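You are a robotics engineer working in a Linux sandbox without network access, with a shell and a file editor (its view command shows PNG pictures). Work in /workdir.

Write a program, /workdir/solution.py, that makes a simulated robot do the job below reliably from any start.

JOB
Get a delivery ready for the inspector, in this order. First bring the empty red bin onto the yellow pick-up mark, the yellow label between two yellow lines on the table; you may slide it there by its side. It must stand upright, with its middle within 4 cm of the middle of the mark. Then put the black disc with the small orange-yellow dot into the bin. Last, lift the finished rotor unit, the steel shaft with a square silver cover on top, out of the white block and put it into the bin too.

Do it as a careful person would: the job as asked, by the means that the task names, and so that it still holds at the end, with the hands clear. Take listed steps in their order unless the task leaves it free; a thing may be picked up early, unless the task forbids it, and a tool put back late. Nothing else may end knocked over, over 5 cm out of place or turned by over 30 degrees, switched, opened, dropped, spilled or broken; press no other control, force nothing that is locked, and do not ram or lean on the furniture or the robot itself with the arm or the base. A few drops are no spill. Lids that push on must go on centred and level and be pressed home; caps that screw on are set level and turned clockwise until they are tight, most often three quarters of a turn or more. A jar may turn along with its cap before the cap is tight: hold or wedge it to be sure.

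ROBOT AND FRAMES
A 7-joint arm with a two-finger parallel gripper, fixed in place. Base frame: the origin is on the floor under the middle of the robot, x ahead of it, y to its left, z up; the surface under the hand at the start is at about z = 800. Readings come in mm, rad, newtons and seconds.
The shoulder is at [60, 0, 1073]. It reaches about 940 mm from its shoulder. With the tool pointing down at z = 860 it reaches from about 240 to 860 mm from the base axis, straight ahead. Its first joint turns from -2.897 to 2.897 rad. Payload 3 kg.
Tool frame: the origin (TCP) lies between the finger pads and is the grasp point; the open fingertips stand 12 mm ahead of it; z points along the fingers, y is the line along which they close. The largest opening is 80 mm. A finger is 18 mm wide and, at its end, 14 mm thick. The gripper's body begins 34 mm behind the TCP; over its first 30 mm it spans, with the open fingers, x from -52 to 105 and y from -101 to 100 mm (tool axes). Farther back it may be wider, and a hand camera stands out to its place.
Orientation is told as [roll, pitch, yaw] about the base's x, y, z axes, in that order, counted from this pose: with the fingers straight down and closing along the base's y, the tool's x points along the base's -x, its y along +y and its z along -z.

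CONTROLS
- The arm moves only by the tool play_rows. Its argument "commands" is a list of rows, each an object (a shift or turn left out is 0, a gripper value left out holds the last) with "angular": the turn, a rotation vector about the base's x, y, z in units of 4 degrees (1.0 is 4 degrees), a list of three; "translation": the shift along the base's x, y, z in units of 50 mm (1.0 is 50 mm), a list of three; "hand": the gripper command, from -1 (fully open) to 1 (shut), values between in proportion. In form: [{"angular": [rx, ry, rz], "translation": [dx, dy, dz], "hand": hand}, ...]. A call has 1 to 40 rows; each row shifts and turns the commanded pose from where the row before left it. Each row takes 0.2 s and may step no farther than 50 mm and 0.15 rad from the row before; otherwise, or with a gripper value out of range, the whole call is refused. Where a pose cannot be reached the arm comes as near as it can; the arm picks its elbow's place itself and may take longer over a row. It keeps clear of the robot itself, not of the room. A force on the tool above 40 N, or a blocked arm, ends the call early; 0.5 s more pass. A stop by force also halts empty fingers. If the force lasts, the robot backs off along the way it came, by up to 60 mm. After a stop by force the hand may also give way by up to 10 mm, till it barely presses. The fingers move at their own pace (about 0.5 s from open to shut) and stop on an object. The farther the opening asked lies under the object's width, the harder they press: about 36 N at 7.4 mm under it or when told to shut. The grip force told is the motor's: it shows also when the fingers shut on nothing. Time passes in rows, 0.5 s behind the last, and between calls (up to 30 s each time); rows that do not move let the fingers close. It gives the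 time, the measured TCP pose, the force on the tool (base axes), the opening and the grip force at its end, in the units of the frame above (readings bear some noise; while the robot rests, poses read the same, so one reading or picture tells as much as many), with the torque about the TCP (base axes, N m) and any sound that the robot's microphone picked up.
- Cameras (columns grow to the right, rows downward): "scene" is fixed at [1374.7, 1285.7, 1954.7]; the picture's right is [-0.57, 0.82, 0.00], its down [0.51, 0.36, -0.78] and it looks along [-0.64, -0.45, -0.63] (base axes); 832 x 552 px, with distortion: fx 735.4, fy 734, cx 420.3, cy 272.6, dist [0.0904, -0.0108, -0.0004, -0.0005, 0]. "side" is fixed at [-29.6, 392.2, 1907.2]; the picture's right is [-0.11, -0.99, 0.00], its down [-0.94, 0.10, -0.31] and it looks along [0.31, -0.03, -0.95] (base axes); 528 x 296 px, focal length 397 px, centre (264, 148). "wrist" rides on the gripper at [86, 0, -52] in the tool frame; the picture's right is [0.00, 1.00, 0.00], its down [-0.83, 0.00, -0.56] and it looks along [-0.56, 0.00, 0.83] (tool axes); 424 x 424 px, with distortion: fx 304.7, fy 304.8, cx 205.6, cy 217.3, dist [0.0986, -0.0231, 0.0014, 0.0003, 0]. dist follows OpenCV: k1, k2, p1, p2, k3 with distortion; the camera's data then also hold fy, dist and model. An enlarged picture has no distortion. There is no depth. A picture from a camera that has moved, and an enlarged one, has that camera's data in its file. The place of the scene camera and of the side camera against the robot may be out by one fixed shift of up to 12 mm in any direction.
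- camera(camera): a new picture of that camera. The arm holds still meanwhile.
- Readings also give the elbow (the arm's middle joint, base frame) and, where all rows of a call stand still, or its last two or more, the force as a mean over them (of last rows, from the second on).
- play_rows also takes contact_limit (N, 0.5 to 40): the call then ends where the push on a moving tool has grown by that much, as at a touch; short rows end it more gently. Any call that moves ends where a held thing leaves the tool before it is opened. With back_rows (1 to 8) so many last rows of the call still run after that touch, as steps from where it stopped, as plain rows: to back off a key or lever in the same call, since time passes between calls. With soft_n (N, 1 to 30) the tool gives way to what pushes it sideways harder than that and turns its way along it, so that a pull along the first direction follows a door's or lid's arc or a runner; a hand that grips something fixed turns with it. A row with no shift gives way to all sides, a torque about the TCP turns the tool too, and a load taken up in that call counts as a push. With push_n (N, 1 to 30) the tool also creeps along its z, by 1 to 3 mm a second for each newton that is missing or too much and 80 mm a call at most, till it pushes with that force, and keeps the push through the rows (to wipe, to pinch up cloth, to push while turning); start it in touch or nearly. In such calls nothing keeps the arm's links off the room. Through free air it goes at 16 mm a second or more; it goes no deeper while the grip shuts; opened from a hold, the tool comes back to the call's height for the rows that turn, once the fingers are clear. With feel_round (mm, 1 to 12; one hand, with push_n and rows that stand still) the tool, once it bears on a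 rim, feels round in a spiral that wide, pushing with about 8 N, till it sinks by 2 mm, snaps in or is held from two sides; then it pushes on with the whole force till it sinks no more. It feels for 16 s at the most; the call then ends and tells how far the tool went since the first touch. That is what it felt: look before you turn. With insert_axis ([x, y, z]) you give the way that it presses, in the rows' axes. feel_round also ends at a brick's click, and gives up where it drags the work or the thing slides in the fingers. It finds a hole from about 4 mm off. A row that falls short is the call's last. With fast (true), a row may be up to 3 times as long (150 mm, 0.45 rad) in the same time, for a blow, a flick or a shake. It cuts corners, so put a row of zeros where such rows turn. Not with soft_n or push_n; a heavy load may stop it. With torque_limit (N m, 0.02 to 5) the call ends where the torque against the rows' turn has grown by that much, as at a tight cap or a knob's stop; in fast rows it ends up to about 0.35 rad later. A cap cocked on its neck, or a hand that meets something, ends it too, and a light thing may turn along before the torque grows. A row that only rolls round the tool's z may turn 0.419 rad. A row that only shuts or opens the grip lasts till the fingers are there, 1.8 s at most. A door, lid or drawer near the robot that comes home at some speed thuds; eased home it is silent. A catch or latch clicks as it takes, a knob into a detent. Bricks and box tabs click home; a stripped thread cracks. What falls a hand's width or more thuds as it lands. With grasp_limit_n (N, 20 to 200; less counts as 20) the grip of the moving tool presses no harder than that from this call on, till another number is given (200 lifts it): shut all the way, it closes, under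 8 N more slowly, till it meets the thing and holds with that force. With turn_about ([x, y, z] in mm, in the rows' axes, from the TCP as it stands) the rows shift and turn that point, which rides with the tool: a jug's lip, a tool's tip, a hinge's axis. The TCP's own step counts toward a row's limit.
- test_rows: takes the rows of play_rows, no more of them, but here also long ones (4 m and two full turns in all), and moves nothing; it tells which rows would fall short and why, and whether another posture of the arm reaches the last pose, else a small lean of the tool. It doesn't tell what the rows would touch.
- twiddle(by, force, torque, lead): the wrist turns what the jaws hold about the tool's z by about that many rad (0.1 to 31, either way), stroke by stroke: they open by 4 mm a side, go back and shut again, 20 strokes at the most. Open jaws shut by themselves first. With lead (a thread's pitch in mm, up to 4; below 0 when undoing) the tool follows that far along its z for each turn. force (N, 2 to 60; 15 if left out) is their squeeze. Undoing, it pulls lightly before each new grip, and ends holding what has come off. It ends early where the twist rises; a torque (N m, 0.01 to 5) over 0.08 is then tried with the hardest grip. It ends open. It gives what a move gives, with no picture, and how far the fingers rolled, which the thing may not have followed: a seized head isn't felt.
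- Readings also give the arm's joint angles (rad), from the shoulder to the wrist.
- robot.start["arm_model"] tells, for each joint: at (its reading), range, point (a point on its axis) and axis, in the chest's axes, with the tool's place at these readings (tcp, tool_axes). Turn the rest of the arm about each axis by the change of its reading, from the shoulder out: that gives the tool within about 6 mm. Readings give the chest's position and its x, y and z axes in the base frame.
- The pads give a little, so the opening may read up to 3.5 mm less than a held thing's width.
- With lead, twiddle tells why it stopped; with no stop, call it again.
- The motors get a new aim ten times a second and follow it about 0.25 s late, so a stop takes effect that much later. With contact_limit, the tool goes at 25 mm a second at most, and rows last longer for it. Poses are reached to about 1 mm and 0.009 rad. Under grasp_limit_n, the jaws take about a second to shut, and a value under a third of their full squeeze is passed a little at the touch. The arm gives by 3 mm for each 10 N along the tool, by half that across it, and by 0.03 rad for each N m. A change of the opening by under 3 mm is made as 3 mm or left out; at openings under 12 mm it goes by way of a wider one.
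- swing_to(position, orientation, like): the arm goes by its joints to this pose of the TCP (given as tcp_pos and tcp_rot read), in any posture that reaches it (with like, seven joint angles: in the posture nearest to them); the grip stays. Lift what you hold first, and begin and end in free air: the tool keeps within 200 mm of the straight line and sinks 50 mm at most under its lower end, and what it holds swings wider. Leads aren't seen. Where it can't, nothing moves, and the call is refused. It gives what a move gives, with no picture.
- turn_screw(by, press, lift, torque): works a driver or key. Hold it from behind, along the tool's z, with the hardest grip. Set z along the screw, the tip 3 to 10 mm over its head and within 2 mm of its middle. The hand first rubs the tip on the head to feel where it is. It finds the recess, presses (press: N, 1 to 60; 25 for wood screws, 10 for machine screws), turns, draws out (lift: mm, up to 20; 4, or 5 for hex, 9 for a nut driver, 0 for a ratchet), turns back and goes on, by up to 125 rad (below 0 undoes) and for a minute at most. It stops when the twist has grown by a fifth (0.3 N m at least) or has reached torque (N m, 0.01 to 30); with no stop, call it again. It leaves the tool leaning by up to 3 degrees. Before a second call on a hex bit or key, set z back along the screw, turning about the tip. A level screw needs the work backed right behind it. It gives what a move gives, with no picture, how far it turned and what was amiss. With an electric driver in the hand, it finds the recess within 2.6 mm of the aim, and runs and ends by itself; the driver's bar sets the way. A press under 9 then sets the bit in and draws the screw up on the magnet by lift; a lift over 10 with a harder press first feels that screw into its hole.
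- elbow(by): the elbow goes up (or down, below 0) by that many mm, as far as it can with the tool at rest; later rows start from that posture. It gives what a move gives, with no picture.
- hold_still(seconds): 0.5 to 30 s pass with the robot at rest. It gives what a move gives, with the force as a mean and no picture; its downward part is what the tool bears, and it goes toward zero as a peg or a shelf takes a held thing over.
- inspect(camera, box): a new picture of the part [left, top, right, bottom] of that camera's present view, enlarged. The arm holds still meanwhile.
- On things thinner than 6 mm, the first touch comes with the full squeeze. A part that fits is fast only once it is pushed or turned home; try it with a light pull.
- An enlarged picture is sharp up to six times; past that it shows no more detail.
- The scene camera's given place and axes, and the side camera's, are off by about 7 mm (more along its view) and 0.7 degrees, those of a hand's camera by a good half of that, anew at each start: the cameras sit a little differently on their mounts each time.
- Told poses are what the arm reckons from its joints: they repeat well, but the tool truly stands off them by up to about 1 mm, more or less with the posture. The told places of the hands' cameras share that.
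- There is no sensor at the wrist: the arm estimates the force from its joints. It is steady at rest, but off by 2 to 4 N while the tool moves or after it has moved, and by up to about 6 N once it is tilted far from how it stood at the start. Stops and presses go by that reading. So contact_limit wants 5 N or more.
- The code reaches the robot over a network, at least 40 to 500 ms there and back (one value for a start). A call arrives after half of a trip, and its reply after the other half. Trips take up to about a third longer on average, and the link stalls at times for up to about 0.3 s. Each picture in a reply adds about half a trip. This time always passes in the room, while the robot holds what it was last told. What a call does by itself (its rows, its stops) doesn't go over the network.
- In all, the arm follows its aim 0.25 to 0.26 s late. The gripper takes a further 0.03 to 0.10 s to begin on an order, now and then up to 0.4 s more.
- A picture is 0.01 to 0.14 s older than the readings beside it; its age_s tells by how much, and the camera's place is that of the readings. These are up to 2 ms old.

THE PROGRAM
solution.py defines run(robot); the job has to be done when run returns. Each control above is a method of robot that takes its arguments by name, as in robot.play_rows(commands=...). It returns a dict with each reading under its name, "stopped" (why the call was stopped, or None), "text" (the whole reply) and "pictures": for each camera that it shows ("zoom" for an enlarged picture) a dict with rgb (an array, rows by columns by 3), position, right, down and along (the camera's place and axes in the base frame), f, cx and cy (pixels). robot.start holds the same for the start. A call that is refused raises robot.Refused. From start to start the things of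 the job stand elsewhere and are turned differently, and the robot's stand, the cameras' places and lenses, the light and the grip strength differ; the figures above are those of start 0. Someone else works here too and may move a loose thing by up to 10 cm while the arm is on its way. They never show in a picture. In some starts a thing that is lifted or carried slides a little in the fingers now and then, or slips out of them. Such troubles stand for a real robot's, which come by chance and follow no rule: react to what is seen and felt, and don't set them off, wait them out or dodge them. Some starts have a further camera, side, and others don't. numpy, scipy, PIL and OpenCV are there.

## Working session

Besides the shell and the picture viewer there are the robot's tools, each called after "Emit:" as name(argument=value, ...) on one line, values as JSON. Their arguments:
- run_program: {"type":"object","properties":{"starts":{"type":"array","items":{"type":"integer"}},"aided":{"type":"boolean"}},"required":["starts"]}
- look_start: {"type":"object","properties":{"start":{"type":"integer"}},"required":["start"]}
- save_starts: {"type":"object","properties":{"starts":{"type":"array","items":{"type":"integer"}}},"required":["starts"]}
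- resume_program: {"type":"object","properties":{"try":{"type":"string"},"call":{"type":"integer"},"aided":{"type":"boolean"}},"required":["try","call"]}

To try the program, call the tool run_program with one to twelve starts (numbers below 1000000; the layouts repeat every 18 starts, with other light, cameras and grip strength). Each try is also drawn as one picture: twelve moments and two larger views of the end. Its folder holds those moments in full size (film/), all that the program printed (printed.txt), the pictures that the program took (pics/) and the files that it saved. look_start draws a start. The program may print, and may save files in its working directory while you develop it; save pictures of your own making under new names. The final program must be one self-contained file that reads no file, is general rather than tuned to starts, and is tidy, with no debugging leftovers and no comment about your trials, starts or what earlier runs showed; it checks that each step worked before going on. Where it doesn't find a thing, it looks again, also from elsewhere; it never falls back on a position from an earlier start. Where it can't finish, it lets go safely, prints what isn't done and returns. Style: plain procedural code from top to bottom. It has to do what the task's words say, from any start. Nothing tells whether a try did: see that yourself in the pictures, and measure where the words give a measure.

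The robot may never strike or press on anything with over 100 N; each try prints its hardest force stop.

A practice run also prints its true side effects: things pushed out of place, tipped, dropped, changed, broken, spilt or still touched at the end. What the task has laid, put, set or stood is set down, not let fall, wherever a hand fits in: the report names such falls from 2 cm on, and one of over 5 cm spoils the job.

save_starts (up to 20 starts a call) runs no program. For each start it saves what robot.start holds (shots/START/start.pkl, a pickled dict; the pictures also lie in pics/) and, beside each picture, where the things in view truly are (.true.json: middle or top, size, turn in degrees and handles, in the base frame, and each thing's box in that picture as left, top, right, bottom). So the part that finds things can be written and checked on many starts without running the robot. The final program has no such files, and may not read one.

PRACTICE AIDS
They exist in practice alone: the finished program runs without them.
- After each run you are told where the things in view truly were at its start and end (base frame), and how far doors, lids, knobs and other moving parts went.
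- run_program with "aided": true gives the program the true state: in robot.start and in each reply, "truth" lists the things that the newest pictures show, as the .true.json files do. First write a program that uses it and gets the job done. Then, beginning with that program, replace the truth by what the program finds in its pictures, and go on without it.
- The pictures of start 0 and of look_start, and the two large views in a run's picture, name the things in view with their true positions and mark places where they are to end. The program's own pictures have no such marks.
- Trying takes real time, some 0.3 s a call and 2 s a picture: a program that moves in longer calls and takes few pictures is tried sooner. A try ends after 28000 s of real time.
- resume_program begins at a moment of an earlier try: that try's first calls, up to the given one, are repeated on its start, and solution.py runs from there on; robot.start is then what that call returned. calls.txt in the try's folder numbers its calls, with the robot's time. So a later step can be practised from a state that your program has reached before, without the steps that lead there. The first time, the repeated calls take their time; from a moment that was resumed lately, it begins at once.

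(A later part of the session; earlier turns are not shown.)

```bash
cd /workdir && cat src/c_bin.py src/d_things.py
```

```text
# ---------------------------------------------------------------- finding the bin

def bin_corners():
    angles = np.concatenate([k * QUARTER + np.linspace(0, QUARTER, 3) for k in range(4)])
    signs = np.repeat([[1, 1], [-1, 1], [-1, -1], [1, -1]], 3, axis=0)
    ring = signs * (BIN_HALF - BIN_CORNER) + BIN_CORNER * np.stack([np.cos(angles), np.sin(angles)], -1)
    return np.array([[x, y, z] for z in (0, BIN_HEIGHT) for x, y in ring])


def beyond_outline(view, spot, flat):
    """By how many pixels points of the picture lie outside the outline of a bin at spot."""
    corners = flatten(view, to_base(spot, bin_corners()))
    hull = corners[cv2.convexHull(corners.astype(np.float32), returnPoints=False)[:, 0]]
    sides = np.roll(hull, -1, 0) - hull
    normals = sides[:, ::-1] * [1, -1] / (np.linalg.norm(sides, axis=1, keepdims=True) + 1e-9)
    return (flat @ normals.T - (hull * normals).sum(1)).max(-1) * view["focal"][0]


def red_patch(view):
    """The largest red patch, and the rays along its border where nothing cuts into it."""
    mask = ndimage.binary_opening(ndimage.binary_closing(red_mask(view), iterations=2), iterations=2)
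    labels, count = ndimage.label(mask)
    sizes = np.bincount(labels.ravel())[1:]
    if count == 0 or sizes.max() < 300:
        return np.zeros_like(mask), None
    patch = ndimage.binary_fill_holes(labels == 1 + sizes.argmax())
    hull = cv2.convexHull(np.argwhere(patch)[:, ::-1].astype(np.int32))
    filled = cv2.fillConvexPoly(np.zeros(patch.shape, np.uint8), hull, 1)
    outer = ~ndimage.binary_erosion(filled, iterations=4) & ndimage.binary_erosion(view["free"], iterations=5)
    border = np.argwhere(patch & ~ndimage.binary_erosion(patch) & outer)[:, ::-1]
    return patch, rays(view, border[::1 + len(border) // 400])[:, :2] if len(border) > 40 else None


def find_bin(view, expected=None):
    """The spot of the upright bin, its yaw along its length; None unless its outline fits well."""
    patch, border = red_patch(view)
    if border is None:
        return None
    probes = np.argwhere(view["free"])[::37, ::-1]
    red, flat = patch[probes[:, 1], probes[:, 0]], rays(view, probes)[:, :2]
    middle = on_level(view, np.argwhere(patch).mean(0)[::-1], 0.6 * BIN_HEIGHT)
    slack = 6 * view["focal"][0] / np.linalg.norm(middle - view["place"])
    guesses = [(middle[0], middle[1], yaw) for yaw in np.arange(6) * np.pi / 6]
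    best, best_overlap = None, 0.8
    for guess in guesses if expected is None else [expected] + guesses:
        spot = np.array(guess, float)
        for scale in (3 * slack, slack / 3):
            spot = least_squares(lambda s: beyond_outline(view, s, border) + 1, spot, loss="cauchy",
                                 f_scale=scale, x_scale=[100, 100, 1], max_nfev=25).x
        inside = beyond_outline(view, spot, flat) < 0
        overlap = (inside & red).sum() / max((inside | red).sum(), 1)
        if overlap > best_overlap + 0.02 and np.mean(np.abs(beyond_outline(view, spot, border)) < slack) > 0.8:
            best, best_overlap = spot, overlap
    return best


def fit_mount(views, spot):
    """The hand camera's mounting error, from views of the bin from opposite sides; None if they disagree."""
    borders = [red_patch(view)[1] for view in views]
    spread = np.array([3.5, 3.5, 3.5, 0.006, 0.006, 0.006, 0.5])

    def misfit(x):
        edges = [beyond_outline(corrected(v, x), x[7:], b) + 0.5 + x[6] for v, b in zip(views, borders)]
        edges = np.concatenate(edges)
        return np.concatenate([np.arcsinh(edges) / 3, x[:7] / spread])

    fit = least_squares(misfit, np.concatenate([np.zeros(7), spot]), loss="soft_l1",
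                        x_scale=np.concatenate([spread, [5, 5, 0.03]]))
    return fit.x, np.abs(fit.fun[:-7]).mean() * 3


# ---------------------------------------------------------------- finding the other things

def correlate(image, kernel):
    return cv2.filter2D(image.astype(np.float32), -1, kernel.astype(np.float32), borderType=cv2.BORDER_CONSTANT)


def kernel_axes(half, step, yaw=0.0):
    """The two coordinates, in axes turned by yaw, of the cells of a square kernel."""
    ticks = np.arange(-(half // step), half // step + 1) * step
    x, y = np.meshgrid(ticks, ticks)
    return x * np.cos(yaw) + y * np.sin(yaw), y * np.cos(yaw) - x * np.sin(yaw)


def peak(score):
    return np.unravel_index(np.argmax(score), score.shape)


def find_mark(views, near):
    """The spot of the mark, its y axis leading away from the robot. The bin may hide most of it."""
    spot = None
    for half, step, yaws in ((520, 4, np.arange(60) * np.pi / 60), (150, 1.5, np.arange(-8, 9) * 0.006)):
        grid = ground(near if spot is None else spot, half, step)
        seen, yellow, covered = np.zeros((3,) + grid.shape[:2])
        for view in views:
            pixels, red = project(view, grid), ndimage.binary_dilation(red_patch(view)[0], iterations=2)
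            seen += sample(view["free"] & ~red, pixels)
            yellow += sample(yellow_mask(view) & view["free"] & ~red, pixels)
            covered = np.maximum(covered, sample(red, pixels))
        yellow = yellow / np.maximum(seen, 1)
        plain = np.where(seen > 0.5, 1 - yellow, 0.3 * (1 - covered))
        best = -np.inf
        for yaw in yaws + (0 if spot is None else spot[2]):
            u, v = kernel_axes(135, step, yaw)
            outside = np.min([np.maximum(np.abs(u - x) - a, np.abs(v - y) - b) for x, y, a, b in MARK_PATCHES], 0)
            paint = np.clip(0.5 - outside / step, 0, 1)
            margin = (outside > 4) & (outside < 22)
            score = (correlate(yellow, paint - margin) - correlate(plain, 0.5 * paint)) * step ** 2
            if score.max() > best:
                best, found = score.max(), np.array([*grid[peak(score)][:2], yaw])
        spot = found
    spot[2] = wrap(spot[2], bearing(spot) - np.pi, np.pi)
    return spot if best > 600 else None


def find_disc(view, near, half, height, dotted=True):
    """The middle of the black disc, with its orange dot in sight if dotted, that lies on a level; or None."""
    step = 1.5
    grid = ground(near, half + 45, step, height + 0.65 * DISC_HEIGHT)
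    pixels = project(view, grid)
    r, g, b = (sample(channel, pixels) for channel in view["rgb"].transpose(2, 0, 1))
    seen = sample(view["free"], pixels)
    light = np.log(np.maximum(r, np.maximum(g, b)) + 12) * seen
    u, v = kernel_axes(45, step)
    distance = np.hypot(u, v)
    face = (distance > 11) & (distance < DISC_RADIUS)
    around = (distance > DISC_RADIUS) & (distance < DISC_RADIUS + 7)
    contrast = (correlate(light, around) / np.maximum(correlate(seen, around), 1)
                - correlate(light, face) / np.maximum(correlate(seen, face), 1))
    contrast[correlate(seen, face) < 0.97 * face.sum()] = 0
    orange = cv2.GaussianBlur(np.minimum(r - b, 2.5 * (g - b)), (0, 0), 1.0)
    tint = correlate(np.abs(r - b), face) / face.sum()
    dot = cv2.dilate(orange, (np.abs(distance - DOT_CIRCLE) < DOT_RADIUS).astype(np.uint8))
    dark = correlate(light, face) / face.sum() < np.log(0.55 * np.median(view["rgb"].max(2)) + 12)
    score = contrast * (contrast == ndimage.maximum_filter(contrast, 25)) * dark
    score *= dot > np.maximum(25, 4.5 * tint) if dotted else 1
    DEBUG.update(disc=(score.max(), dot[peak(score)], tint[peak(score)]))
    return grid[peak(score)] if score.max() > 0.3 else None


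def edges_of(rgb, free, step):
    """The edges of an image with step mm a cell: their strength up to 1, with twice their normal's angle as the phase."""
    image = cv2.GaussianBlur(np.log(rgb + 25), (0, 0), 0.8)
    image = np.dstack([image.mean(2), 3 * (image[..., 0] - image[..., 2])])
    slope = (np.gradient(image, axis=1) + 1j * np.gradient(image, axis=0)) / step
    edges = (slope ** 2).sum(2) / ((np.abs(slope) ** 2).sum(2) + 0.012 ** 2)
    return edges * ndimage.binary_erosion(free, iterations=3)


def edge_field(view, grid, step):
    pixels = project(view, grid)
    return edges_of(sample(view["rgb"], pixels), sample(view["free"], pixels) > 0.99, step)


def edge_match(edges, kernel):
    return (correlate(edges.real, kernel.real) + correlate(edges.imag, kernel.imag)) / np.abs(kernel).sum()


def fit_outline(view, near, play, height, corners, period):
    """The best score and spot, within play of near, of a level polygon that repeats each period of yaw."""
    corners = np.array([complex(*corner) for corner in corners])
    size = np.abs(corners).max() + 6
    grid = ground(near, size + play, 1.0, height)
    edges, allowed = edge_field(view, grid, 1.0), np.linalg.norm(grid[..., :2] - near[:2], axis=2) <= play
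    best = -np.inf, None
    for yaw in np.arange(0, period, 0.06):
        u, v = kernel_axes(size, 1.0, yaw)
        kernel = np.zeros(u.shape, complex)
        for start, side in zip(corners, np.roll(corners, -1) - corners):
            local = (u + 1j * v - start) * abs(side) / side
            weight = np.exp(-(local.imag / 1.5) ** 2) * (local.real > 0) * (local.real < abs(side))
            kernel -= weight * (side / abs(side) * np.exp(1j * yaw)) ** 2
        score = edge_match(edges, kernel) * allowed
        if score.max() > best[0]:
            best = score.max(), np.array([*grid[peak(score)][:2], yaw])
    return best


def find_standing_unit(view, near, half):
    """The spots of the block and of the cover, known by its hub and ribs, of the unit in it; or None."""
    step = 1.5
    grid = ground(near, half + 35, step, COVER_TOP - 2)
    edges = edge_field(view, grid, step)
    u, v = kernel_axes(42, step)
    distance, rings = np.hypot(u, v), np.exp(2j * np.arctan2(v, u))
    wheel = np.minimum(edge_match(edges, rings * (np.abs(distance - 13) < 6)),
                       2 * edge_match(edges, rings * (np.abs(distance - 35) < 6)))
    square = [(x * BLOCK_HALF, y * BLOCK_HALF) for x, y in ((1, 1), (-1, 1), (-1, -1), (1, -1))]
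    octagon = [turn(UP * k * QUARTER)[:2, :2] @ [COVER_HALF, y] for k in range(4) for y in (-COVER_FLAT, COVER_FLAT)]
    for _ in range(4):
        if wheel.max() < 0.25:
            break
        hub = grid[peak(wheel)]
        cover_score, cover = fit_outline(view, hub, 7, COVER_TOP, octagon, QUARTER)
        block_score, block = fit_outline(view, hub, 16, BLOCK_HEIGHT, square, QUARTER)
        if min(cover_score, block_score) > 0.33 and cover_score + block_score > 0.85:
            return block, cover
        wheel[np.linalg.norm(grid - hub, axis=2) < 40] = 0
    return None


def unit_axis(toward, tilt):
    return np.stack([np.cos(toward) * np.sin(tilt), np.sin(toward) * np.sin(tilt), np.cos(tilt)], -1)


@cache
def unit_contour():
    """Rows of: height over the tip, radius, angle from the side facing the camera, 1 if it runs round, weight."""
    rows = []
    for side in (-QUARTER, QUARTER):
        rows += [(s, 7, side, 0, 1) for s in (5, 20, 35, 50)] + [(s, 18.5, side, 0, 1) for s in (67, 84, 102, 119)]
        rows += [(s, 17, side, 0, -0.6) for s in (20, 50)] + [(s, 29, side, 0, -0.6) for s in (75, 105)]
        rows += [(s, 41, side * share, 1, 0.8) for s in (135, 152) for share in (0.15, 0.45)]
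        rows += [(62, 18.5, side * 0.55, 1, 1.2), (93, 18.5, side * 0.3, 1, 0.5), (-12, 7, side, 0, -0.8)]
    return np.array(rows + [(0, 4, 0, 1, 1.5), (124, 18.5, 0, 1, 0.5)]).T


def unit_match(view, edges, states):
    """How well each state, (x, y, z of the core, heading, tilt), agrees with the edges of a view."""
    height, reach, angle, circles, weight = unit_contour()[..., None]
    core, axis = states[:, None, :3], unit_axis(states[:, None, 3], states[:, None, 4])
    side = np.cross(axis, view["place"] - core)
    side /= np.linalg.norm(side, axis=-1, keepdims=True)
    front = np.cross(side, axis)
    points = core + (height - UNIT_CORE) * axis + reach * (np.cos(angle) * front + np.sin(angle) * side)
    tangents = (1 - circles) * axis + circles * (np.cos(angle) * side - np.sin(angle) * front)
    run = (flatten(view, points + tangents) - flatten(view, points)) @ [1, 1j]
    found = sample(edges, project(view, points)) @ [1, 1j]
    return -(found * np.conj(run) / (run + 1e-12)).real @ weight[:, 0] / weight[weight > 0].sum()


def find_fallen_unit(views, near, half):
    """The tip, heading and tilt of the unit where it lies or leans, from views that overlap; or None."""
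    fields = [edges_of(view["rgb"], view["free"], 1.3) for view in views]
    fields = [np.dstack([field.real, field.imag]) for field in fields]
    cores = np.concatenate([ground(near, half, 7, height) for height in (30, 58, 86)])
    busy = sum(sample(cv2.GaussianBlur(np.hypot(*field.transpose(2, 0, 1)), (0, 0), 12), project(view, cores))
               for view, field in zip(views, fields))
    cores = cores.reshape(-1, 3)[np.argsort(-busy.ravel())[:1500]]
    states = np.array([[*core, toward, tilt] for core in cores for toward in np.arange(30) * np.pi / 15
                       for tilt in ((LYING_TILT,) if core[2] < TABLE + 40 else (1.15, 1.75))])
    random = np.random.default_rng(0)
    for spread in (1.0, 0.8, 0.6, 0.45, 0.3, 0.2, 0.12, 0.0):
        soft = [cv2.GaussianBlur(field, (0, 0), 0.5 + 1.5 * spread) for field in fields]
        score = np.concatenate([sum(unit_match(view, field, part) for view, field in zip(views, soft))
                                for part in np.array_split(states, 1 + len(states) // 5000)]) / len(views)
        tip_height = states[:, 2] - UNIT_CORE * np.cos(states[:, 4]) - TABLE
        score += 0.06 * np.exp(-((tip_height - 10) / 6) ** 2 - ((states[:, 4] - LYING_TILT) / 0.06) ** 2)
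        best = states[np.argsort(-score)[:40 + int(250 * spread)]]
        states = np.repeat(best, 25, 0)
        states = np.concatenate([best, states + random.normal(size=states.shape) * [5, 5, 10, 0.1, 0.18] * spread])
    core, (toward, tilt) = best[0, :3], best[0, 3:]
    DEBUG.update(unit=score.max())
    return (core - UNIT_CORE * unit_axis(toward, tilt), toward, tilt) if score.max() > 0.48 else None


def find_fixtures(views, bin_spot):
    """Points of the table on which every view shows coloured equipment, with room round a red stop button."""
    grid = ground(SHOULDER, 1100, 10, 35)
    seen, cool, red = np.zeros((3,) + grid.shape[:2])
    for view in views:
        r, g, b = colours(view)
        tint = (g + b - 2 * r) / (g + b + 2 * r + 30)
        pixels = project(view, grid)
        visible = (sample(view["free"], pixels) > 0.5) & (beyond_outline(view, bin_spot, flatten(view, grid)) > 8)
        seen += visible
        for votes, mask in ((cool, tint > np.median(tint) + 0.065), (red, red_mask(view))):
            mask = ndimage.binary_dilation(ndimage.binary_opening(mask, iterations=2), iterations=3)
            votes += visible * (sample(mask, pixels) > 0.5)
    button = ndimage.binary_dilation((seen > 1) & (red == seen), np.ones((7, 7)))
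    return grid[button | (seen > 0) & (cool == seen)][:, :2]


DEBUG = {}
```

```bash
cd /workdir && cat src/e_motion.py src/f_look.py
```

```text
# ---------------------------------------------------------------- room for the hand

def overreach(place, axes):
    """By how much a tool pose lies beyond the arm's reach; below zero if within it."""
    wrist = place - WRIST_LENGTH * axes[:, 2] - SHOULDER
    along = wrist @ axes[:, 2]
    return np.hypot(along, np.linalg.norm(wrist - along * axes[:, 2]) - WRIST_OFFSET) - ARM_LENGTH


def within_reach(place, axes):
    return place - heading(bearing(place)) * max(0.0, 1.1 * overreach(place, axes) + 4)


def lean_out(place, axes, most):
    """The tool axes, leant away from the robot as far as it takes to reach place."""
    return turn(np.clip((overreach(place, axes) + 4) / 200, 0, most) * heading(bearing(place) - QUARTER)) @ axes


def wrist_yaw(yaw, place):
    """The yaw as the last joint has to make it, counted from the arm's bearing."""
    return wrap(yaw - bearing(place), np.mean(YAW_RANGE) - np.pi)


@cache
def hand_points(opening):
    """Points on the fingers, the gripper's body, its camera and its flange, in the tool frame."""
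    def sheet(profile, half_width):
        line = np.concatenate([np.linspace(a, b, 2 + int(apart(a, b) / 5)) for a, b in zip(profile, profile[1:])])
        return [(x, y, z) for x, z in line for y in np.linspace(-half_width, half_width, 2 + int(half_width / 2.5))]

    fingers = [(x, side * (opening / 2 + y), z) for x in (-9, 9) for side in (-1, 1)
               for y, z in ((0, 12), (14, 12), (17, 0), (21, -12), (27, -30))]
    flange = [(50 * np.cos(a), 50 * np.sin(a), z) for a in np.arange(12) * np.pi / 6 for z in (-120, -160, -200)]
    return np.array(fingers + flange + sheet([(-25, -105), (-17, -34), (17, -34), (25, -105)], 101)
                    + sheet([(-30, -46), (-52, -46), (-52, -82)], 25) + sheet([(27, -90), (80, -70)], 15)
                    + sheet([(75, -61), (96, -46), (110, -68)], 22), float)


def arm_points(place, axes, opening):
    """Points on the downward hand and under the wrist joint and forearm, which stand out to the arm's left."""
    out = heading(bearing(place))
    left = np.cross(out, axes[:, 2]) / np.linalg.norm(np.cross(out, axes[:, 2]))
    joint = place - WRIST_LENGTH * axes[:, 2] + WRIST_OFFSET * np.cross(left, axes[:, 2])
    shell = [(x, y, z) for x, z in ((55, 0), (39, -39), (0, -55), (-50, -48), (-110, -36)) for y in range(-55, 131, 37)]
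    return np.concatenate([place + hand_points(opening) @ axes.T, joint + np.array(shell) @ [out, left, np.cross(out, left)]])


def bin_walls(spot):
    """Obstacles are upright boxes: (spot, half length, half width, height)."""
    (a, b), wall = BIN_HALF - BIN_WALL / 2, BIN_WALL / 2
    return [((*to_base(spot, [x, y, 0])[:2], spot[2]), u + wall, v + wall, BIN_HEIGHT)
            for x, y, u, v in ((a, 0, 0, b), (-a, 0, 0, b), (0, b, a, 0), (0, -b, a, 0))]


def clearance(job, points, boxes=()):
    """The least distance of each set of points from the fixtures, the block, the unit in it and the boxes."""
    boxes = list(boxes) + [(job["block"], BLOCK_HALF, BLOCK_HALF, BLOCK_HEIGHT)]
    if job["cover"] is not None:
        boxes.append((job["cover"], COVER_HALF, COVER_HALF, COVER_TOP + 8))
    least = job["fixtures"].query(points[..., :2], distance_upper_bound=100)[0] - 5
    for spot, a, b, height in boxes:
        local = to_spot(spot, points)
        outside = np.stack([np.abs(local[..., 0]) - a, np.abs(local[..., 1]) - b, local[..., 2] - height], -1)
        least = np.minimum(least, np.linalg.norm(np.maximum(outside, 0), axis=-1) + np.minimum(outside.max(-1), 0))
    return least.min(-1)


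# ---------------------------------------------------------------- moving

def here(job):
    return tool_pose(job["now"])


def tilt_and_yaw(axes):
    """The tool's tilt from straight down, as a rotation vector in axes that follow its yaw, and that yaw."""
    normal = np.cross(-UP, axes[:, 2])
    sine = np.linalg.norm(normal)
    tilt = normal / max(sine, 1e-9) * np.arctan2(sine, -axes[2, 2])
    level = turn(-tilt) @ axes @ TOOL_DOWN
    return tilt @ level, np.arctan2(level[1, 0], level[0, 0])


def way(start, goal, speed):
    """One pose a row from start to goal, at speed mm/s: round the shoulder, the wrist kept within its range."""
    ends = []
    for place, axes in (start, goal):
        tilt, yaw = tilt_and_yaw(axes)
        ends.append(np.array([bearing(place), radius(place), place[2], wrist_yaw(yaw, place), *tilt]))
    change = ends[1] - ends[0]
    length = np.linalg.norm([change[0] * max(ends[0][1], ends[1][1]), change[1], change[2]])
    angle = abs(change[0] + change[3]) + np.linalg.norm(change[4:])
    count = max(1, int(np.ceil(max(length / (0.2 * speed), angle / min(0.13, speed / 1000 + 0.01)))))
    states = ends[0] + np.arange(1, count + 1)[:, None] / count * change
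    return [(SHOULDER * [1, 1, 0] + s[1] * heading(s[0]) + UP * s[2], turn(UP * (s[0] + s[3])) @ turn(s[4:]) @ TOOL_DOWN)
            for s in states]


def follow(job, poses, opening=None, feel=None):
    """Play the poses. False if a touch of feel newtons ended them; Trouble if something else did."""
    rows, (place, axes) = [], here(job)
    for next_place, next_axes in poses:
        rows.append({"translation": ((next_place - place) / 50).tolist(),
                     "angular": (Rotation.from_matrix(next_axes @ axes.T).as_rotvec() / np.radians(4)).tolist()})
        place, axes = next_place, next_axes
    if opening is not None:
        rows[0]["hand"] = 1 - opening / 40
    for first in range(0, len(rows), 40):
        job["now"] = job["robot"].play_rows(commands=rows[first:first + 40], **({"contact_limit": feel} if feel else {}))
        if job["load"] and job["now"]["finger_gap"] < job["least_gap"]:
            lost, job["load"] = job["load"], None
            if lost != "bin":
                job["fallen"], job[lost] = lost, here(job)[0]
            raise Slip(f"the {lost} slipped out of the fingers")
        if "leant on" in job["now"]["text"]:
            raise Trouble("the arm brushed against something")
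        if job["now"]["stopped"] and feel:
            return False
        if job["now"]["stopped"]:
            raise Trouble("the arm was stopped")
    return True


def move(job, place, axes=None, speed=200, opening=None, feel=None):
    start = here(job)
    return follow(job, way(start, (place, start[1] if axes is None else axes), speed), opening, feel)


def feel_to(job, place, speed, force, axes=None):
    """Move gently; False if something is in the way. The force reading drifts, so only a repeated touch counts."""
    axes = here(job)[1] if axes is None else axes
    for _ in range(4):
        start = here(job)[0]
        if move(job, place, axes, speed, feel=force) or np.linalg.norm(here(job)[0] - place) < 3:
            return True
        if np.linalg.norm(here(job)[0] - start) < 5:
            break
    return False


def set_down(job, place, slack):
    """Lower the load until it rests about at place; False if it meets something more than slack above."""
    if not feel_to(job, place + UP * slack, 25, 8):
        return False
    feel_to(job, place - UP * 3, 10, 6)
    return True


def at_height(place, height):
    return np.array([place[0], place[1], TABLE + height])


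def rise(job, height=TRAVEL_HEIGHT):
    """Straight up, slowly while the hand may be between walls."""
    if here(job)[0][2] < TABLE + BIN_HEIGHT + 15:
        move(job, at_height(here(job)[0], BIN_HEIGHT + 25), speed=60)
    place, axes = here(job)
    if place[2] < TABLE + height - 5:
        move(job, within_reach(at_height(place, height), axes))


def travel(job, place, axes, opening=None, speed=200):
    """Over everything on the table to a pose, or to as near it as the arm reaches."""
    rise(job)
    move(job, within_reach(place, axes), axes, speed, opening)


def grasp(job, name, least_gap, most_gap):
    """Shut the fingers; True if they hold something as wide as expected."""
    job["now"] = job["robot"].play_rows(commands=[{"hand": 1}])
    held = least_gap <= job["now"]["finger_gap"] <= most_gap and not job["now"]["stopped"]
    job["load"], job["least_gap"] = name if held else None, 0.6 * least_gap
    return held


def release(job, opening):
    """Open the fingers by degrees, so that the load settles gently."""
    gap, job["load"] = job["now"]["finger_gap"] if job["load"] else opening, None
    widths = np.linspace(min(gap + 4, opening), opening, 1 + int(max(opening - gap, 0) / 6))
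    job["now"] = job["robot"].play_rows(commands=[{"hand": 1 - width / 40} for width in widths])


# ---------------------------------------------------------------- looking round

def look(job):
    reply = dict(job["now"], pictures=job["robot"].camera(camera="wrist")["pictures"])
    return corrected(make_view(reply, "wrist"), job["mount"])


def look_from(job, angle, distance, height, wrist, slant):
    """A view from that bearing, distance and height; it looks off the vertical by slant, toward the fingers."""
    axes = aim(angle + wrist, angle + wrist, slant - CAMERA_TILT)
    camera = at_height(SHOULDER + distance * heading(angle), height)
    travel(job, camera - axes @ CAMERA_PLACE, axes, opening=80)
    return look(job)


def look_at_bin(job):
    """A view of the whole bin from the robot's side of it."""
    angle, distance = bearing(job["bin"]), radius(job["bin"])
    near = np.clip(distance - 210, 260, 590)
    return look_from(job, angle, near, 430, 0.0, np.clip(np.arctan2(distance - near, 380) + 0.06, 0.3, 0.7))


def look_down_on(job, point, height, left=0, out=0):
    distance = np.clip(radius(point), 400, 720)
    return look_from(job, bearing(point) + left / distance, distance + out, height, QUARTER, 0.0)


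def search(job, finder, name, views, around):
    """What finder gives for the first view that shows the thing: those given, then new ones round a bearing."""
    for view in views:
        found = finder(view)
        if found is not None:
            return found
    for swing in (0.0, 0.5, -0.5, 1.0, -1.0, -1.5):
        for viewpoint in ((500, 520, QUARTER, 0.0), (350, 500, 0.0, 0.55)):
            job["views"].append(look_from(job, np.clip(around + swing, -1.7, 1.7), *viewpoint))
            found = finder(job["views"][-1])
            if found is not None:
                return found
    raise Trouble(f"the {name} is nowhere to be seen")


def middle_of(view):
    return on_level(view, view["centre"], 60)


def in_bin(job, point):
    return np.all(np.abs(to_spot(job["bin"], point)[:2]) < BIN_HALF)


def bearing_of_red(reply):
    """Where the fixed cameras show the most red on the table, else where the hand is."""
    best, most = bearing(reply["tcp_pos"]), 20
    grid = ground(SHOULDER, 900, 10, 0.6 * BIN_HEIGHT)
    for camera in set(reply["pictures"]) - {"wrist"}:
        view = make_view(reply, camera)
        red = sample(red_mask(view), project(view, grid)) * (np.linalg.norm(grid - SHOULDER, axis=2) < 920)
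        amount = correlate(red, np.ones((17, 17)))
        if amount.max() > most:
            best, most = bearing(grid[peak(amount)]), amount.max()
    return best


def locate_bin(job):
    job["bin"] = search(job, lambda view: find_bin(view, job["bin"]), "bin", [look_at_bin(job)], bearing(job["bin"]))


def locate_standing_unit(job, views, around):
    job["block"], job["cover"] = search(job, lambda view: find_standing_unit(view, middle_of(view), 380),
                                        "rotor unit", views, around)


def locate_disc(job):
    """Find the disc and measure it from straight above. Once it has fallen, its dot may face down."""
    def finder(view):
        disc = find_disc(view, middle_of(view), 400, 0)
        if disc is None and job["fallen"] == "disc":
            disc = find_disc(view, job["disc"], 200, 0, dotted=False)
        if disc is not None and in_bin(job, disc):
            disc = find_disc(view, disc, 15, BIN_FLOOR, dotted=job["fallen"] != "disc")
        return disc if disc is not None and 200 < radius(disc) < 950 else None

    if job["disc"] is None:
        job["disc"] = search(job, finder, "disc", job["views"][::-1], bearing(job["mark"]) + 0.6)
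    for _ in range(4):
        before = job["disc"]
        job["disc"] = search(job, finder, "disc", [look_down_on(job, before, 350)], bearing(before))
        if apart(before, job["disc"]) < 40:
            return
    raise Trouble("the disc does not stay in one place")


def locate_loose_unit(job):
    """The tip, heading and tilt of the unit that has left the hand; None if it stands in the block again."""
    bench = [to_base(job["mark"], [x, y, 0]) for x in (0, -220, -440, -660) for y in (-330, -60)]
    places = [job["unit"]] + sorted(bench, key=lambda place: apart(place, job["unit"]))
    for _ in range(len(places) + 2):
        near = places.pop(0) if places else job["unit"]
        views = [look_down_on(job, near, 420, *offset) for offset in ((0, 30), (-100, -110), (100, -110))]
        standing = find_standing_unit(views[0], job["block"], 60) if apart(near, job["block"]) < 200 else None
        if standing is not None:
            (job["block"], job["cover"]), job["unit"] = standing, None
            return None
        found = find_fallen_unit(views, near, 220)
        if found is not None:
            job["unit"] = found[0] + UNIT_CORE * unit_axis(*found[1:])
            if apart(job["unit"], near) < 90:
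                return found
            places.insert(0, job["unit"])
    raise Trouble("the rotor unit is nowhere to be seen")


def survey(job):
    """Find the bin, true up the hand camera on it, then find the mark and what stands in the way."""
    job["mount"], angle = np.zeros(6), bearing_of_red(job["robot"].start)
    job["views"] = [look_from(job, angle, 380, 500, 0.0, 0.52)]
    job["bin"] = search(job, find_bin, "bin", job["views"], angle)
    for _ in range(3):
        angle, distance = bearing(job["bin"]), radius(job["bin"])
        views = [look_at_bin(job), look_from(job, angle, np.clip(distance + 20, 450, 590), 520, np.pi, 0.0)]
        spots = [find_bin(view, job["bin"]) for view in views]
        if all(spot is not None for spot in spots):
            job["bin"] = spots[1]
            fit, misfit = fit_mount(views, spots[1])
            if misfit < 0.6 and apart(*spots) < 32:
                job["mount"], job["bin"] = fit[:6], fit[7:]
                job["views"] = [corrected(view, fit) for view in job["views"] + views]
                break
        else:
            locate_bin(job)
    job["mark"] = search(job, lambda _: find_mark(job["views"], job["bin"]), "mark", job["views"][:1], angle)
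    locate_standing_unit(job, job["views"][::-1], bearing(job["mark"]) + 0.6)
    job["fixtures"] = cKDTree(find_fixtures(job["views"], job["bin"]))
```

```bash
cd /workdir && cat src/g_steps.py src/h_job.py; cat dev.py
```

```text
# ---------------------------------------------------------------- the bin

def bin_goal(job):
    """The middle of the mark, or a little short of it where the hand could not reach the bin's floor there."""
    mark = job["mark"]
    place = to_base(mark, [0, -np.clip(radius(mark) - 795, 0, 26), 0])
    return np.array([place[0], place[1], mark[2] + QUARTER])


def outward(spot):
    """The same spot of the bin, with its x axis leading away from the robot."""
    return np.array([spot[0], spot[1], wrap(spot[2], bearing(spot) - QUARTER, np.pi)])


def bin_is_placed(job):
    """On the mark and, while something is still to go in, square enough for the hand to fit."""
    spot = outward(job["bin"])
    square = "unit" in job["done"] or abs(wrap(spot[2] - bin_goal(job)[2])) < 0.35
    return apart(spot, job["mark"]) < 33 and square and ("disc" in job["done"] or plan_disc_drop(job) is not None)


def route_spots(corners):
    """Spots of the bin, at most 20 mm and 0.1 rad apart, along straight legs."""
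    legs = [np.linspace(a, b, 2 + int(max(apart(a, b) / 20, abs(a[2] - b[2]) / 0.1)))[1:]
            for a, b in zip(corners, corners[1:]) if np.abs(a - b).max() > 1e-6]
    return np.concatenate([corners[:1]] + legs)


def pinch_pose(spot, pinch, lift):
    """The tool pose that holds the bin at spot by pinch, (x, y, yaw) in its axes; it leans out where it has to."""
    place = to_base(spot, [pinch[0], pinch[1], PINCH_HEIGHT + lift])
    return place, lean_out(place, aim(spot[2] + pinch[2]), 0.2)


def plan_bin_move(job, lift):
    """The pinch on a wall and the route to the mark that keep best clear of things and within the arm's range."""
    start, goal, mark = np.array(job["bin"]), bin_goal(job), job["mark"]
    a, b = BIN_HALF - BIN_WALL / 2
    pinches = [(x, 0, yaw) for x in (-a, a) for yaw in (-QUARTER, QUARTER)]
    pinches += [(x, y, yaw) for x in (-60, 60) for y in (-b, b) for yaw in (0, np.pi)]
    ring = [(x * BIN_HALF[0], y * BIN_HALF[1], lift) for x in np.linspace(-1, 1, 13) for y in np.linspace(-1, 1, 9)
            if max(abs(x), abs(y)) == 1]
    hand = hand_points(PINCH_OPENING)[::11]
    x, y, _ = to_spot(mark, at_height(start, 0))
    stops = [(start + goal) / 2, to_base(mark, [0, y, 0]), to_base(mark, [0.6 * x, y, 0]),
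             to_base(mark, [x, y / 2, 0]), to_base(mark, [-25, -25, 0])]
    best = np.inf, None, None, None
    for swing in wrap(goal[2] - start[2], 0, np.pi) - np.array([0, np.pi]):
        for stop in stops:
            for first, second in ((0, 1), (0, 0.3), (1, 1)):
                corners = np.array([start, [*stop[:2], start[2] + first * swing],
                                    [*goal[:2], start[2] + second * swing], [*goal[:2], start[2] + swing]])
                spots = route_spots(corners)
                room = clearance(job, np.array([to_base(spot, ring) for spot in spots]))
                cost = np.sum(np.maximum(35 - room, 0) ** 2) / 10 + len(spots) + 8 * first
                for pinch in pinches if cost < best[0] else ():
                    poses = [pinch_pose(spot, pinch, lift) for spot in spots[::-2][::-1]]
                    poses.insert(0, pinch_pose(start, pinch, 0))
                    wrist = wrist_yaw(start[2] + pinch[2], poses[0][0]) + np.array([0, swing])
                    wrist[1] -= bearing(poses[-1][0]) - bearing(poses[0][0])
                    extra = 60 * (pinch[1] != 0) + 3 * np.abs(wrist - 0.8).sum()
                    extra += 4000 * (wrist.min() < YAW_RANGE[0] + 0.15 or wrist.max() > YAW_RANGE[1] - 0.15)
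                    extra += sum(200 * np.hypot(*axes[:2, 2]) + 5 * max(overreach(place, axes), 0) for place, axes in poses)
                    if cost + extra < best[0]:
                        hand_room = clearance(job, np.array([place + hand @ axes.T for place, axes in poses]))
                        extra += np.sum(np.maximum(30 - hand_room, 0) ** 2) / 5
                        if cost + extra < best[0]:
                            best = cost + extra, pinch, spots, min(room.min(), hand_room.min())
    return best[1:]


def same_spot(a, b):
    return apart(a, b) < 10 and abs(wrap(a[2] - b[2], -QUARTER, np.pi)) < 0.08


def bring_bin(job):
    """Pinch a wall of the bin and take it to the mark: just clear of the table while empty, else sliding."""
    lift = 0 if job["done"] else 26
    pinch, spots, room = plan_bin_move(job, lift)
    place, axes = pinch_pose(spots[0], pinch, 0)
    travel(job, at_height(place, TRAVEL_HEIGHT), axes, opening=PINCH_OPENING)
    seen = find_bin(look(job), job["bin"])
    if seen is None or not same_spot(seen, job["bin"]):
        raise Trouble("the bin is no longer where it was")
    move(job, at_height(place, BIN_HEIGHT + 25), axes)
    if not feel_to(job, place, 25, 8, axes):
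        raise Trouble("the fingers met something above the bin's wall")
    if not grasp(job, "bin", 1.5, 8):
        release(job, PINCH_OPENING)
        raise Trouble("the fingers missed the bin's wall")
    move(job, *pinch_pose(spots[0], pinch, lift), speed=50)
    arrived = follow(job, [pinch_pose(spot, pinch, lift) for spot in spots[1:]], feel=15 if room < 15 and lift else None)
    feel_to(job, at_height(here(job)[0], PINCH_HEIGHT), 25, 8)
    release(job, PINCH_OPENING)
    job["bin"] = min(spots, key=lambda spot: apart(pinch_pose(spot, pinch, 0)[0], here(job)[0]))
    if not arrived:
        raise Trouble("the bin met something on its way")


# ---------------------------------------------------------------- the disc

def floor_pose(point, level, axes, opening):
    """The place of the TCP when the fingertips stand either side of point, just clear of a level."""
    lowest = (hand_points(opening) @ axes[2]).min()
    return at_height(point - 10 * axes[:, 2], level + 1.5 - lowest)


def plan_disc_grasp(job, level):
    """The pose at the disc that leaves the open hand and the wrist the most room; None if there is none."""
    disc, best = job["disc"], (-np.inf, None)
    for yaw in outward(job["bin"])[2] + np.arange(24) * np.pi / 12:
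        wrist = wrist_yaw(yaw, disc)
        if not YAW_RANGE[0] + 0.2 < wrist < YAW_RANGE[1] - 0.2:
            continue
        for lean, shift in product((0, -0.12, 0.12, -0.25, 0.25, -0.42, 0.42), (0, -6, 6)):
            merit = -22 * abs(lean) - abs(shift) / 2 - abs(wrist + 0.6)
            if merit + 16 > best[0]:
                axes = lean_out(disc + UP * 8, aim(yaw, yaw, lean), 0.05)
                place = floor_pose(disc + shift * axes[:, 1], level, axes, 80)
                room = clearance(job, arm_points(place, axes, 80), bin_walls(job["bin"]))
                merit += min(room, 16) - 100 * abs(axes[2, 1])
                if room > 1 and overreach(place, axes) < 3 and merit > best[0]:
                    best = merit, (place, axes)
    return best[1]


def plan_disc_drop(job):
    """The pose on the bin's floor: the gripper lengthwise in the bin, its camera outside the left wall."""
    spot, best = outward(job["bin"]), (-np.inf, None)
    for lean, x in product(np.arange(7) * 0.035, range(-6, 22, 3)):
        axes = aim(spot[2] - QUARTER, spot[2], lean)
        place = floor_pose(to_base(spot, [x, 30, 0]), BIN_FLOOR, axes, DISC_OPENING)
        room = clearance(job, arm_points(place, axes, DISC_OPENING), bin_walls(spot))
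        merit = -abs(x - 70 * lean) - 60 * lean - max(overreach(place, axes) + 4, 0)
        if room > 1 and overreach(place, axes) < 2 and merit > best[0]:
            best = merit, (place, axes)
    return best[1]


def plan_disc_route(job, start, end):
    """The corner by which the way from start to end stays over free table, where a fallen disc can be had again."""
    level, box = aim(0.0), [(job["bin"], *BIN_HALF, BIN_HEIGHT)]

    def cost(corner):
        legs = way((start, level), (corner, level), 100) + way((corner, level), (end, level), 100)
        room = clearance(job, np.array([[at_height(place, 5)] for place, _ in legs]), box)
        return len(legs) + np.sum(np.maximum(75 - room, 0) ** 2) / 150

    leftmost = min(to_spot(job["mark"], at_height(job["block"], 0))[0] + 100, -140)
    corners = product(np.arange(leftmost, -20, 35), range(-420, -100, 45), [TRAVEL_HEIGHT])
    return min(to_base(job["mark"], list(corners)), key=cost)


def pick_disc(job, place, axes):
    travel(job, at_height(place, TRAVEL_HEIGHT), axes, opening=80)
    hemmed_in = clearance(job, arm_points(place, axes, 80), bin_walls(job["bin"])) < 15
    move(job, at_height(place, BIN_HEIGHT + 25 if hemmed_in else 70), axes)
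    if not feel_to(job, place, 25, 7, axes):
        raise Trouble("the hand met something above the disc")
    if not grasp(job, "disc", 54, 63):
        release(job, 80)
        raise Trouble("the fingers missed the disc")
    job["rest"] = place, axes


def carry_disc_into_bin(job):
    """Up to the bin's left side, a look whether the bin is still there, then over the wall and down."""
    drop, axes = plan_disc_drop(job)
    beside = within_reach(to_base(outward(job["bin"]), [-22, 130, TRAVEL_HEIGHT]), axes)
    corner = plan_disc_route(job, at_height(job["disc"], TRAVEL_HEIGHT), beside)
    rise(job)
    follow(job, way(here(job), (corner, axes), 200) + way((corner, axes), (beside, axes), 200))
    seen = find_bin(look(job), job["bin"])
    if seen is None or not same_spot(seen, job["bin"]):
        raise Trouble("the bin is no longer where it was")
    move(job, at_height(beside, BIN_HEIGHT + 36), axes)
    move(job, at_height(drop, BIN_HEIGHT + 36), axes, speed=120)
    if not set_down(job, drop, 16):
        raise Trouble("the disc does not go into the bin")


def put_disc(job):
    """One try with the disc. It counts as done once it is seen in the bin, where the hand has set it."""
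    locate_disc(job)
    inside = in_bin(job, job["disc"])
    pose = plan_disc_grasp(job, BIN_FLOOR if inside else 0)
    if inside and (job["fallen"] != "disc" or pose is None):
        job["done"].add("disc")
        if job["fallen"] == "disc":
            job["faults"].append("the disc fell into the bin and could not be set down by hand")
        return
    if pose is None:
        raise Trouble("there is no room for the hand at the disc")
    pick_disc(job, *pose)
    if inside:
        move(job, pose[0] + UP * 15, pose[1], speed=30)
        set_down(job, pose[0], 8)
    else:
        carry_disc_into_bin(job)
    release(job, DISC_OPENING)
    job["disc"], job["fallen"] = here(job)[0], None


# ---------------------------------------------------------------- the rotor unit

def unit_axes(toward, tilt, side):
    """Tool axes for the unit held by its cover's edge, tilted toward a heading, the camera on its left or right."""
    return aim(toward - side * QUARTER, toward, QUARTER - tilt)


def pivot_pose(foot, toward, tilt, side):
    """The tool pose in which the held unit's tip rests on the point foot."""
    axes = unit_axes(toward, tilt, side)
    return foot + UP * TIP_RADIUS * np.sin(tilt) - axes @ [0, -side * UNIT_LENGTH, UNIT_GRIP], axes


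def pivot(foot, toward, first, last, side):
    """The poses that tilt the unit about its tip, as far as the arm reaches."""
    tilts = np.linspace(first, last, 2 + int(abs(last - first) / 0.03))
    poses = [pivot_pose(foot, toward, tilt, side) for tilt in tilts]
    return poses[:1] + [pose for pose in poses[1:] if overreach(*pose) < -2]


def pinch_cover(job, place, axes):
    """Slide the open fingers over the cover's edge and shut them."""
    feel_to(job, place, 25, 8, axes)
    if np.linalg.norm(here(job)[0] - place) > 9 or not grasp(job, "unit", 14, 32):
        release(job, UNIT_OPENING)
        move(job, here(job)[0] - 45 * axes[:, 2], axes, speed=50)
        raise Trouble("the fingers missed the unit's cover")


def lift_unit_from_block(job):
    """Pinch the cover's edge with a level hand, draw the unit up and tilt it until it hangs under the fingers."""
    toward = wrap(job["block"][2], job["mark"][2] + 1.5 * QUARTER, QUARTER)
    forward, level, before = heading(toward), unit_axes(toward, 0, 1), job["cover"]
    travel(job, at_height(before, 290) - 50 * forward, unit_axes(toward, QUARTER, 1), opening=UNIT_OPENING)
    locate_standing_unit(job, [look(job)], bearing(before))
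    if apart(before, job["cover"]) > 25 or apart(here(job)[0], before) > 70:
        raise Trouble("the unit is no longer where it was")
    place = at_height(job["cover"], COVER_LOW + 8) - UNIT_GRIP * forward
    move(job, place - 70 * forward + UP * 120)
    move(job, place - 60 * forward + UP * 60, level)
    move(job, place - 45 * forward, level, speed=120)
    pinch_cover(job, place, level)
    job["cover"], job["side"] = None, 1
    move(job, place + UP * 78, level, speed=50)
    move(job, at_height(place - 30 * forward, UNIT_TRAVEL_HEIGHT), unit_axes(toward, CARRY_TILT, 1), speed=100)


def plan_unit_grasp(job, foot, toward, tilt):
    """The side for the camera on which the hand has room at the lying unit; None if there is none."""
    best = 0, None
    for side in (1, -1):
        place, axes = pivot_pose(foot, toward, tilt, side)
        wrist = wrist_yaw(toward - side * QUARTER, place)
        room = min(clearance(job, arm_points(place, axes, PINCH_OPENING), bin_walls(job["bin"])), 15)
        if YAW_RANGE[0] + 0.1 < wrist < YAW_RANGE[1] - 0.1 and overreach(place, axes) < 5 and room + 3 > best[0]:
            best = room + 3, side
    return best[1] if tilt < 2.1 else None


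def lift_lying_unit(job, foot, toward, tilt, side):
    """Pinch the cover's edge from above, raise it about the tip, and lift the unit clear."""
    place, axes = pivot_pose(foot, toward, tilt, side)
    near = place - 45 * axes[:, 2]
    travel(job, at_height(near, TRAVEL_HEIGHT + 20), axes, opening=PINCH_OPENING)
    move(job, near, axes, speed=100)
    pinch_cover(job, place, axes)
    job["side"] = side
    follow(job, pivot(foot, toward, tilt, min(tilt, LANDING_TILT), side))
    place, axes = here(job)
    move(job, within_reach(at_height(place, UNIT_TRAVEL_HEIGHT + 20), axes), speed=80)


def lay_unit(job, foot, toward):
    """Land the tip, lower the cover about it, and let go."""
    place, axes = pivot_pose(foot, toward, LANDING_TILT, job["side"])
    move(job, within_reach(at_height(place, UNIT_TRAVEL_HEIGHT - 10), axes), axes, speed=120)
    if not set_down(job, place + UP * 2, 18):
        raise Trouble("the unit met something on its way down")
    foot = foot + UP * (here(job)[0][2] - place[2])
    follow(job, pivot(foot, toward, LANDING_TILT, LYING_TILT, job["side"]), feel=12)
    release(job, PINCH_OPENING)
    place, axes = here(job)
    job["unit"], job["fallen"] = foot + UNIT_CORE * heading(toward), None
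    move(job, place - 45 * axes[:, 2], speed=50)


def put_unit(job):
    """One try with the unit. It counts as done once it is seen in the bin, where the hand has laid it."""
    lying = None if job["cover"] is not None else locate_loose_unit(job)
    if lying is None:
        lift_unit_from_block(job)
    else:
        tip, toward, tilt = lying
        cover = tip + UNIT_LENGTH * unit_axis(toward, tilt)
        inside = in_bin(job, tip) and in_bin(job, cover) and max(tip[2], cover[2]) < TABLE + BIN_HEIGHT
        foot = tip - UP * TIP_RADIUS * np.sin(tilt)
        side = plan_unit_grasp(job, foot, toward, tilt)
        if inside and (job["fallen"] != "unit" or side is None):
            job["done"].add("unit")
            if job["fallen"] == "unit":
                job["faults"].append("the rotor unit fell into the bin and could not be laid down by hand")
            return
        if side is None:
            raise Trouble("there is no room for the hand at the unit")
        lift_lying_unit(job, foot, toward, tilt, side)
    spot = outward(job["bin"])
    lay_unit(job, to_base(spot, [-89, -18 * np.sign(to_spot(spot, job["disc"])[1]), BIN_FLOOR]), spot[2])


# ---------------------------------------------------------------- the job

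def free_foot(job):
    """A point of the table before the bin from which the unit can lie outward, clear of everything."""
    box = [(job["bin"], *BIN_HALF, BIN_HEIGHT)]
    places = sorted(product(range(-400, -40, 30), range(-430, -300, 30)), reverse=True)
    lines = to_base(job["mark"], [[(x, y + along, 0) for along in (0, 60, 120, 150)] for x, y in places])
    return lines[np.argmax(np.minimum(clearance(job, lines, box), 75)), 0]


def let_go(job):
    """Set what is held on the table and take the hand up."""
    if job["load"] == "bin":
        feel_to(job, at_height(here(job)[0], PINCH_HEIGHT), 25, 8)
        release(job, PINCH_OPENING)
    elif job["load"] == "disc":
        place, axes = job["rest"]
        travel(job, at_height(place, TRAVEL_HEIGHT), axes)
        move(job, at_height(place, BIN_HEIGHT + 25), axes)
        set_down(job, place, 12)
        release(job, 80)
    elif job["load"] == "unit":
        rise(job, UNIT_TRAVEL_HEIGHT)
        lay_unit(job, free_foot(job), job["mark"][2] + QUARTER)
    rise(job)


def next_step(job):
    """Look how things stand and take the first step that is still open; True if there is none."""
    let_go(job)
    if job["fixtures"] is None:
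        survey(job)
    else:
        locate_bin(job)
    if not bin_is_placed(job):
        job["placed"] = False
        bring_bin(job)
        return False
    job["placed"] = True
    if "disc" not in job["done"]:
        put_disc(job)
    elif "unit" not in job["done"]:
        put_unit(job)
    else:
        return True
    return False


def give_up(job):
    """Leave nothing in the hand: if it cannot be put where it came from, lower it where it is."""
    for _ in range(2):
        try:
            return let_go(job)
        except (Trouble, job["robot"].Refused):
            pass
    try:
        if job["load"]:
            feel_to(job, at_height(here(job)[0], 15), 25, 8)
            release(job, 80)
        rise(job)
    except (Trouble, job["robot"].Refused) as trouble:
        print(f"The hand could not be taken clear: {trouble}.")


def run(robot):
    job = {"robot": robot, "now": robot.start, "load": None, "fixtures": None, "disc": None, "unit": None,
           "fallen": None, "placed": False, "done": set(), "faults": []}
    troubles = Counter()
    for _ in range(40):
        try:
            if next_step(job):
                break
        except (Trouble, robot.Refused) as trouble:
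            print(f"Trouble: {trouble}.")
            troubles[str(trouble)] += 1
            if troubles[str(trouble)] >= (14 if isinstance(trouble, Slip) else 5):
                break
    give_up(job)
    steps = ((job["placed"], "the bin is not on the mark"), ("disc" in job["done"], "the disc is not in the bin"),
             ("unit" in job["done"], "the rotor unit is not in the bin"))
    faults = [fault for done, fault in steps if not done] + job["faults"]
    print(f"Not done: {'; '.join(faults)}." if faults else "Done: the bin is on the mark, with the disc and the unit in it.")


# ---- development wrapper
_run = run
DROPS = {}
def run(robot):
    import pickle, sys, traceback, time
    log = open('log.txt', 'w'); last = {}; shots = []; state = dict(robot.start)
    drops = list(DROPS.get(round(robot.start['tcp_pos'][0]), DROPS.get(0, []))); seen = [0]
    class W:
        Refused = robot.Refused; start = robot.start
        def __getattr__(s, name):
            def call(**kw):
                fn = '>'.join(f.name for f in traceback.extract_stack()[:-1]); job = _job()
                if name == 'play_rows' and job.get('load') and drops and job['load'] == drops[0][0] and drops[0][1] in fn:
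                    seen[0] += 1
                    if seen[0] > drops[0][2]:
                        k = int(len(kw['commands']) * drops[0][3]); seen[0] = 0; drops.pop(0)
                        if k: robot.play_rows(commands=kw['commands'][:k])
                        robot.play_rows(commands=[{'hand': 1 - min(80, state['finger_gap'] + 16) / 40}, {}, {}]); kw = dict(commands=[{'hand': 1}]); print('      DROP', file=log)
                r0 = getattr(robot, name)(**kw); state.update({'stopped': None, **r0}); r = dict(state)
                st = [f.name for f in traceback.extract_stack()[:-1]]; st = [n for n in st[st.index('run'):] if n not in ('run', 'follow', 'move', 'call')]
                print(f"{r['clock']:.1f} {'>'.join(st)} {name if name != 'play_rows' else len(kw['commands'])} p{[round(x) for x in r['tcp_pos']]} F{r['wrist_force']} g{r['finger_gap']}/{r['finger_force']:.0f} {(r['stopped'] or '').replace('the force on the tool changed by as much as was asked','TOUCH').replace('stopped in ','')[:50]} {'REACH' if 'out of reach' in r['text'] else ''} {' '.join(l for l in r['text'].splitlines() if l.startswith('heard'))[:80]}", file=log)
                tr = r0.get('truth')
                for t in ((tr['things'] if isinstance(tr, dict) else tr) if tr else []):
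                    if t['name'] in ('red bin', 'test disc', 'pressed rotor unit', 'white unit stand'):
                        k = (t['centre'], t.get('yaw'), t.get('tilt'))
                        if last.get(t['name']) != k: print('      TRUE', t['name'], *k, file=log)
                        last[t['name']] = k
                if name == 'camera': shots.append({**{k: v for k, v in r.items() if k != 'text'}, 'stack': st, 'job': {k: (v.copy() if hasattr(v, 'copy') else v) for k, v in _job().items() if k not in ('robot', 'now', 'views', 'fixtures')}})
                log.flush(); return r0
            return call
    def _job():
        f = sys._getframe()
        while f and 'job' not in f.f_locals: f = f.f_back
        return f.f_locals['job'] if f else {}
    try: _run(W())
    except Exception: print(traceback.format_exc()[-900:])
    finally: pickle.dump(shots, open('shots.pkl', 'wb')); log.close()
```

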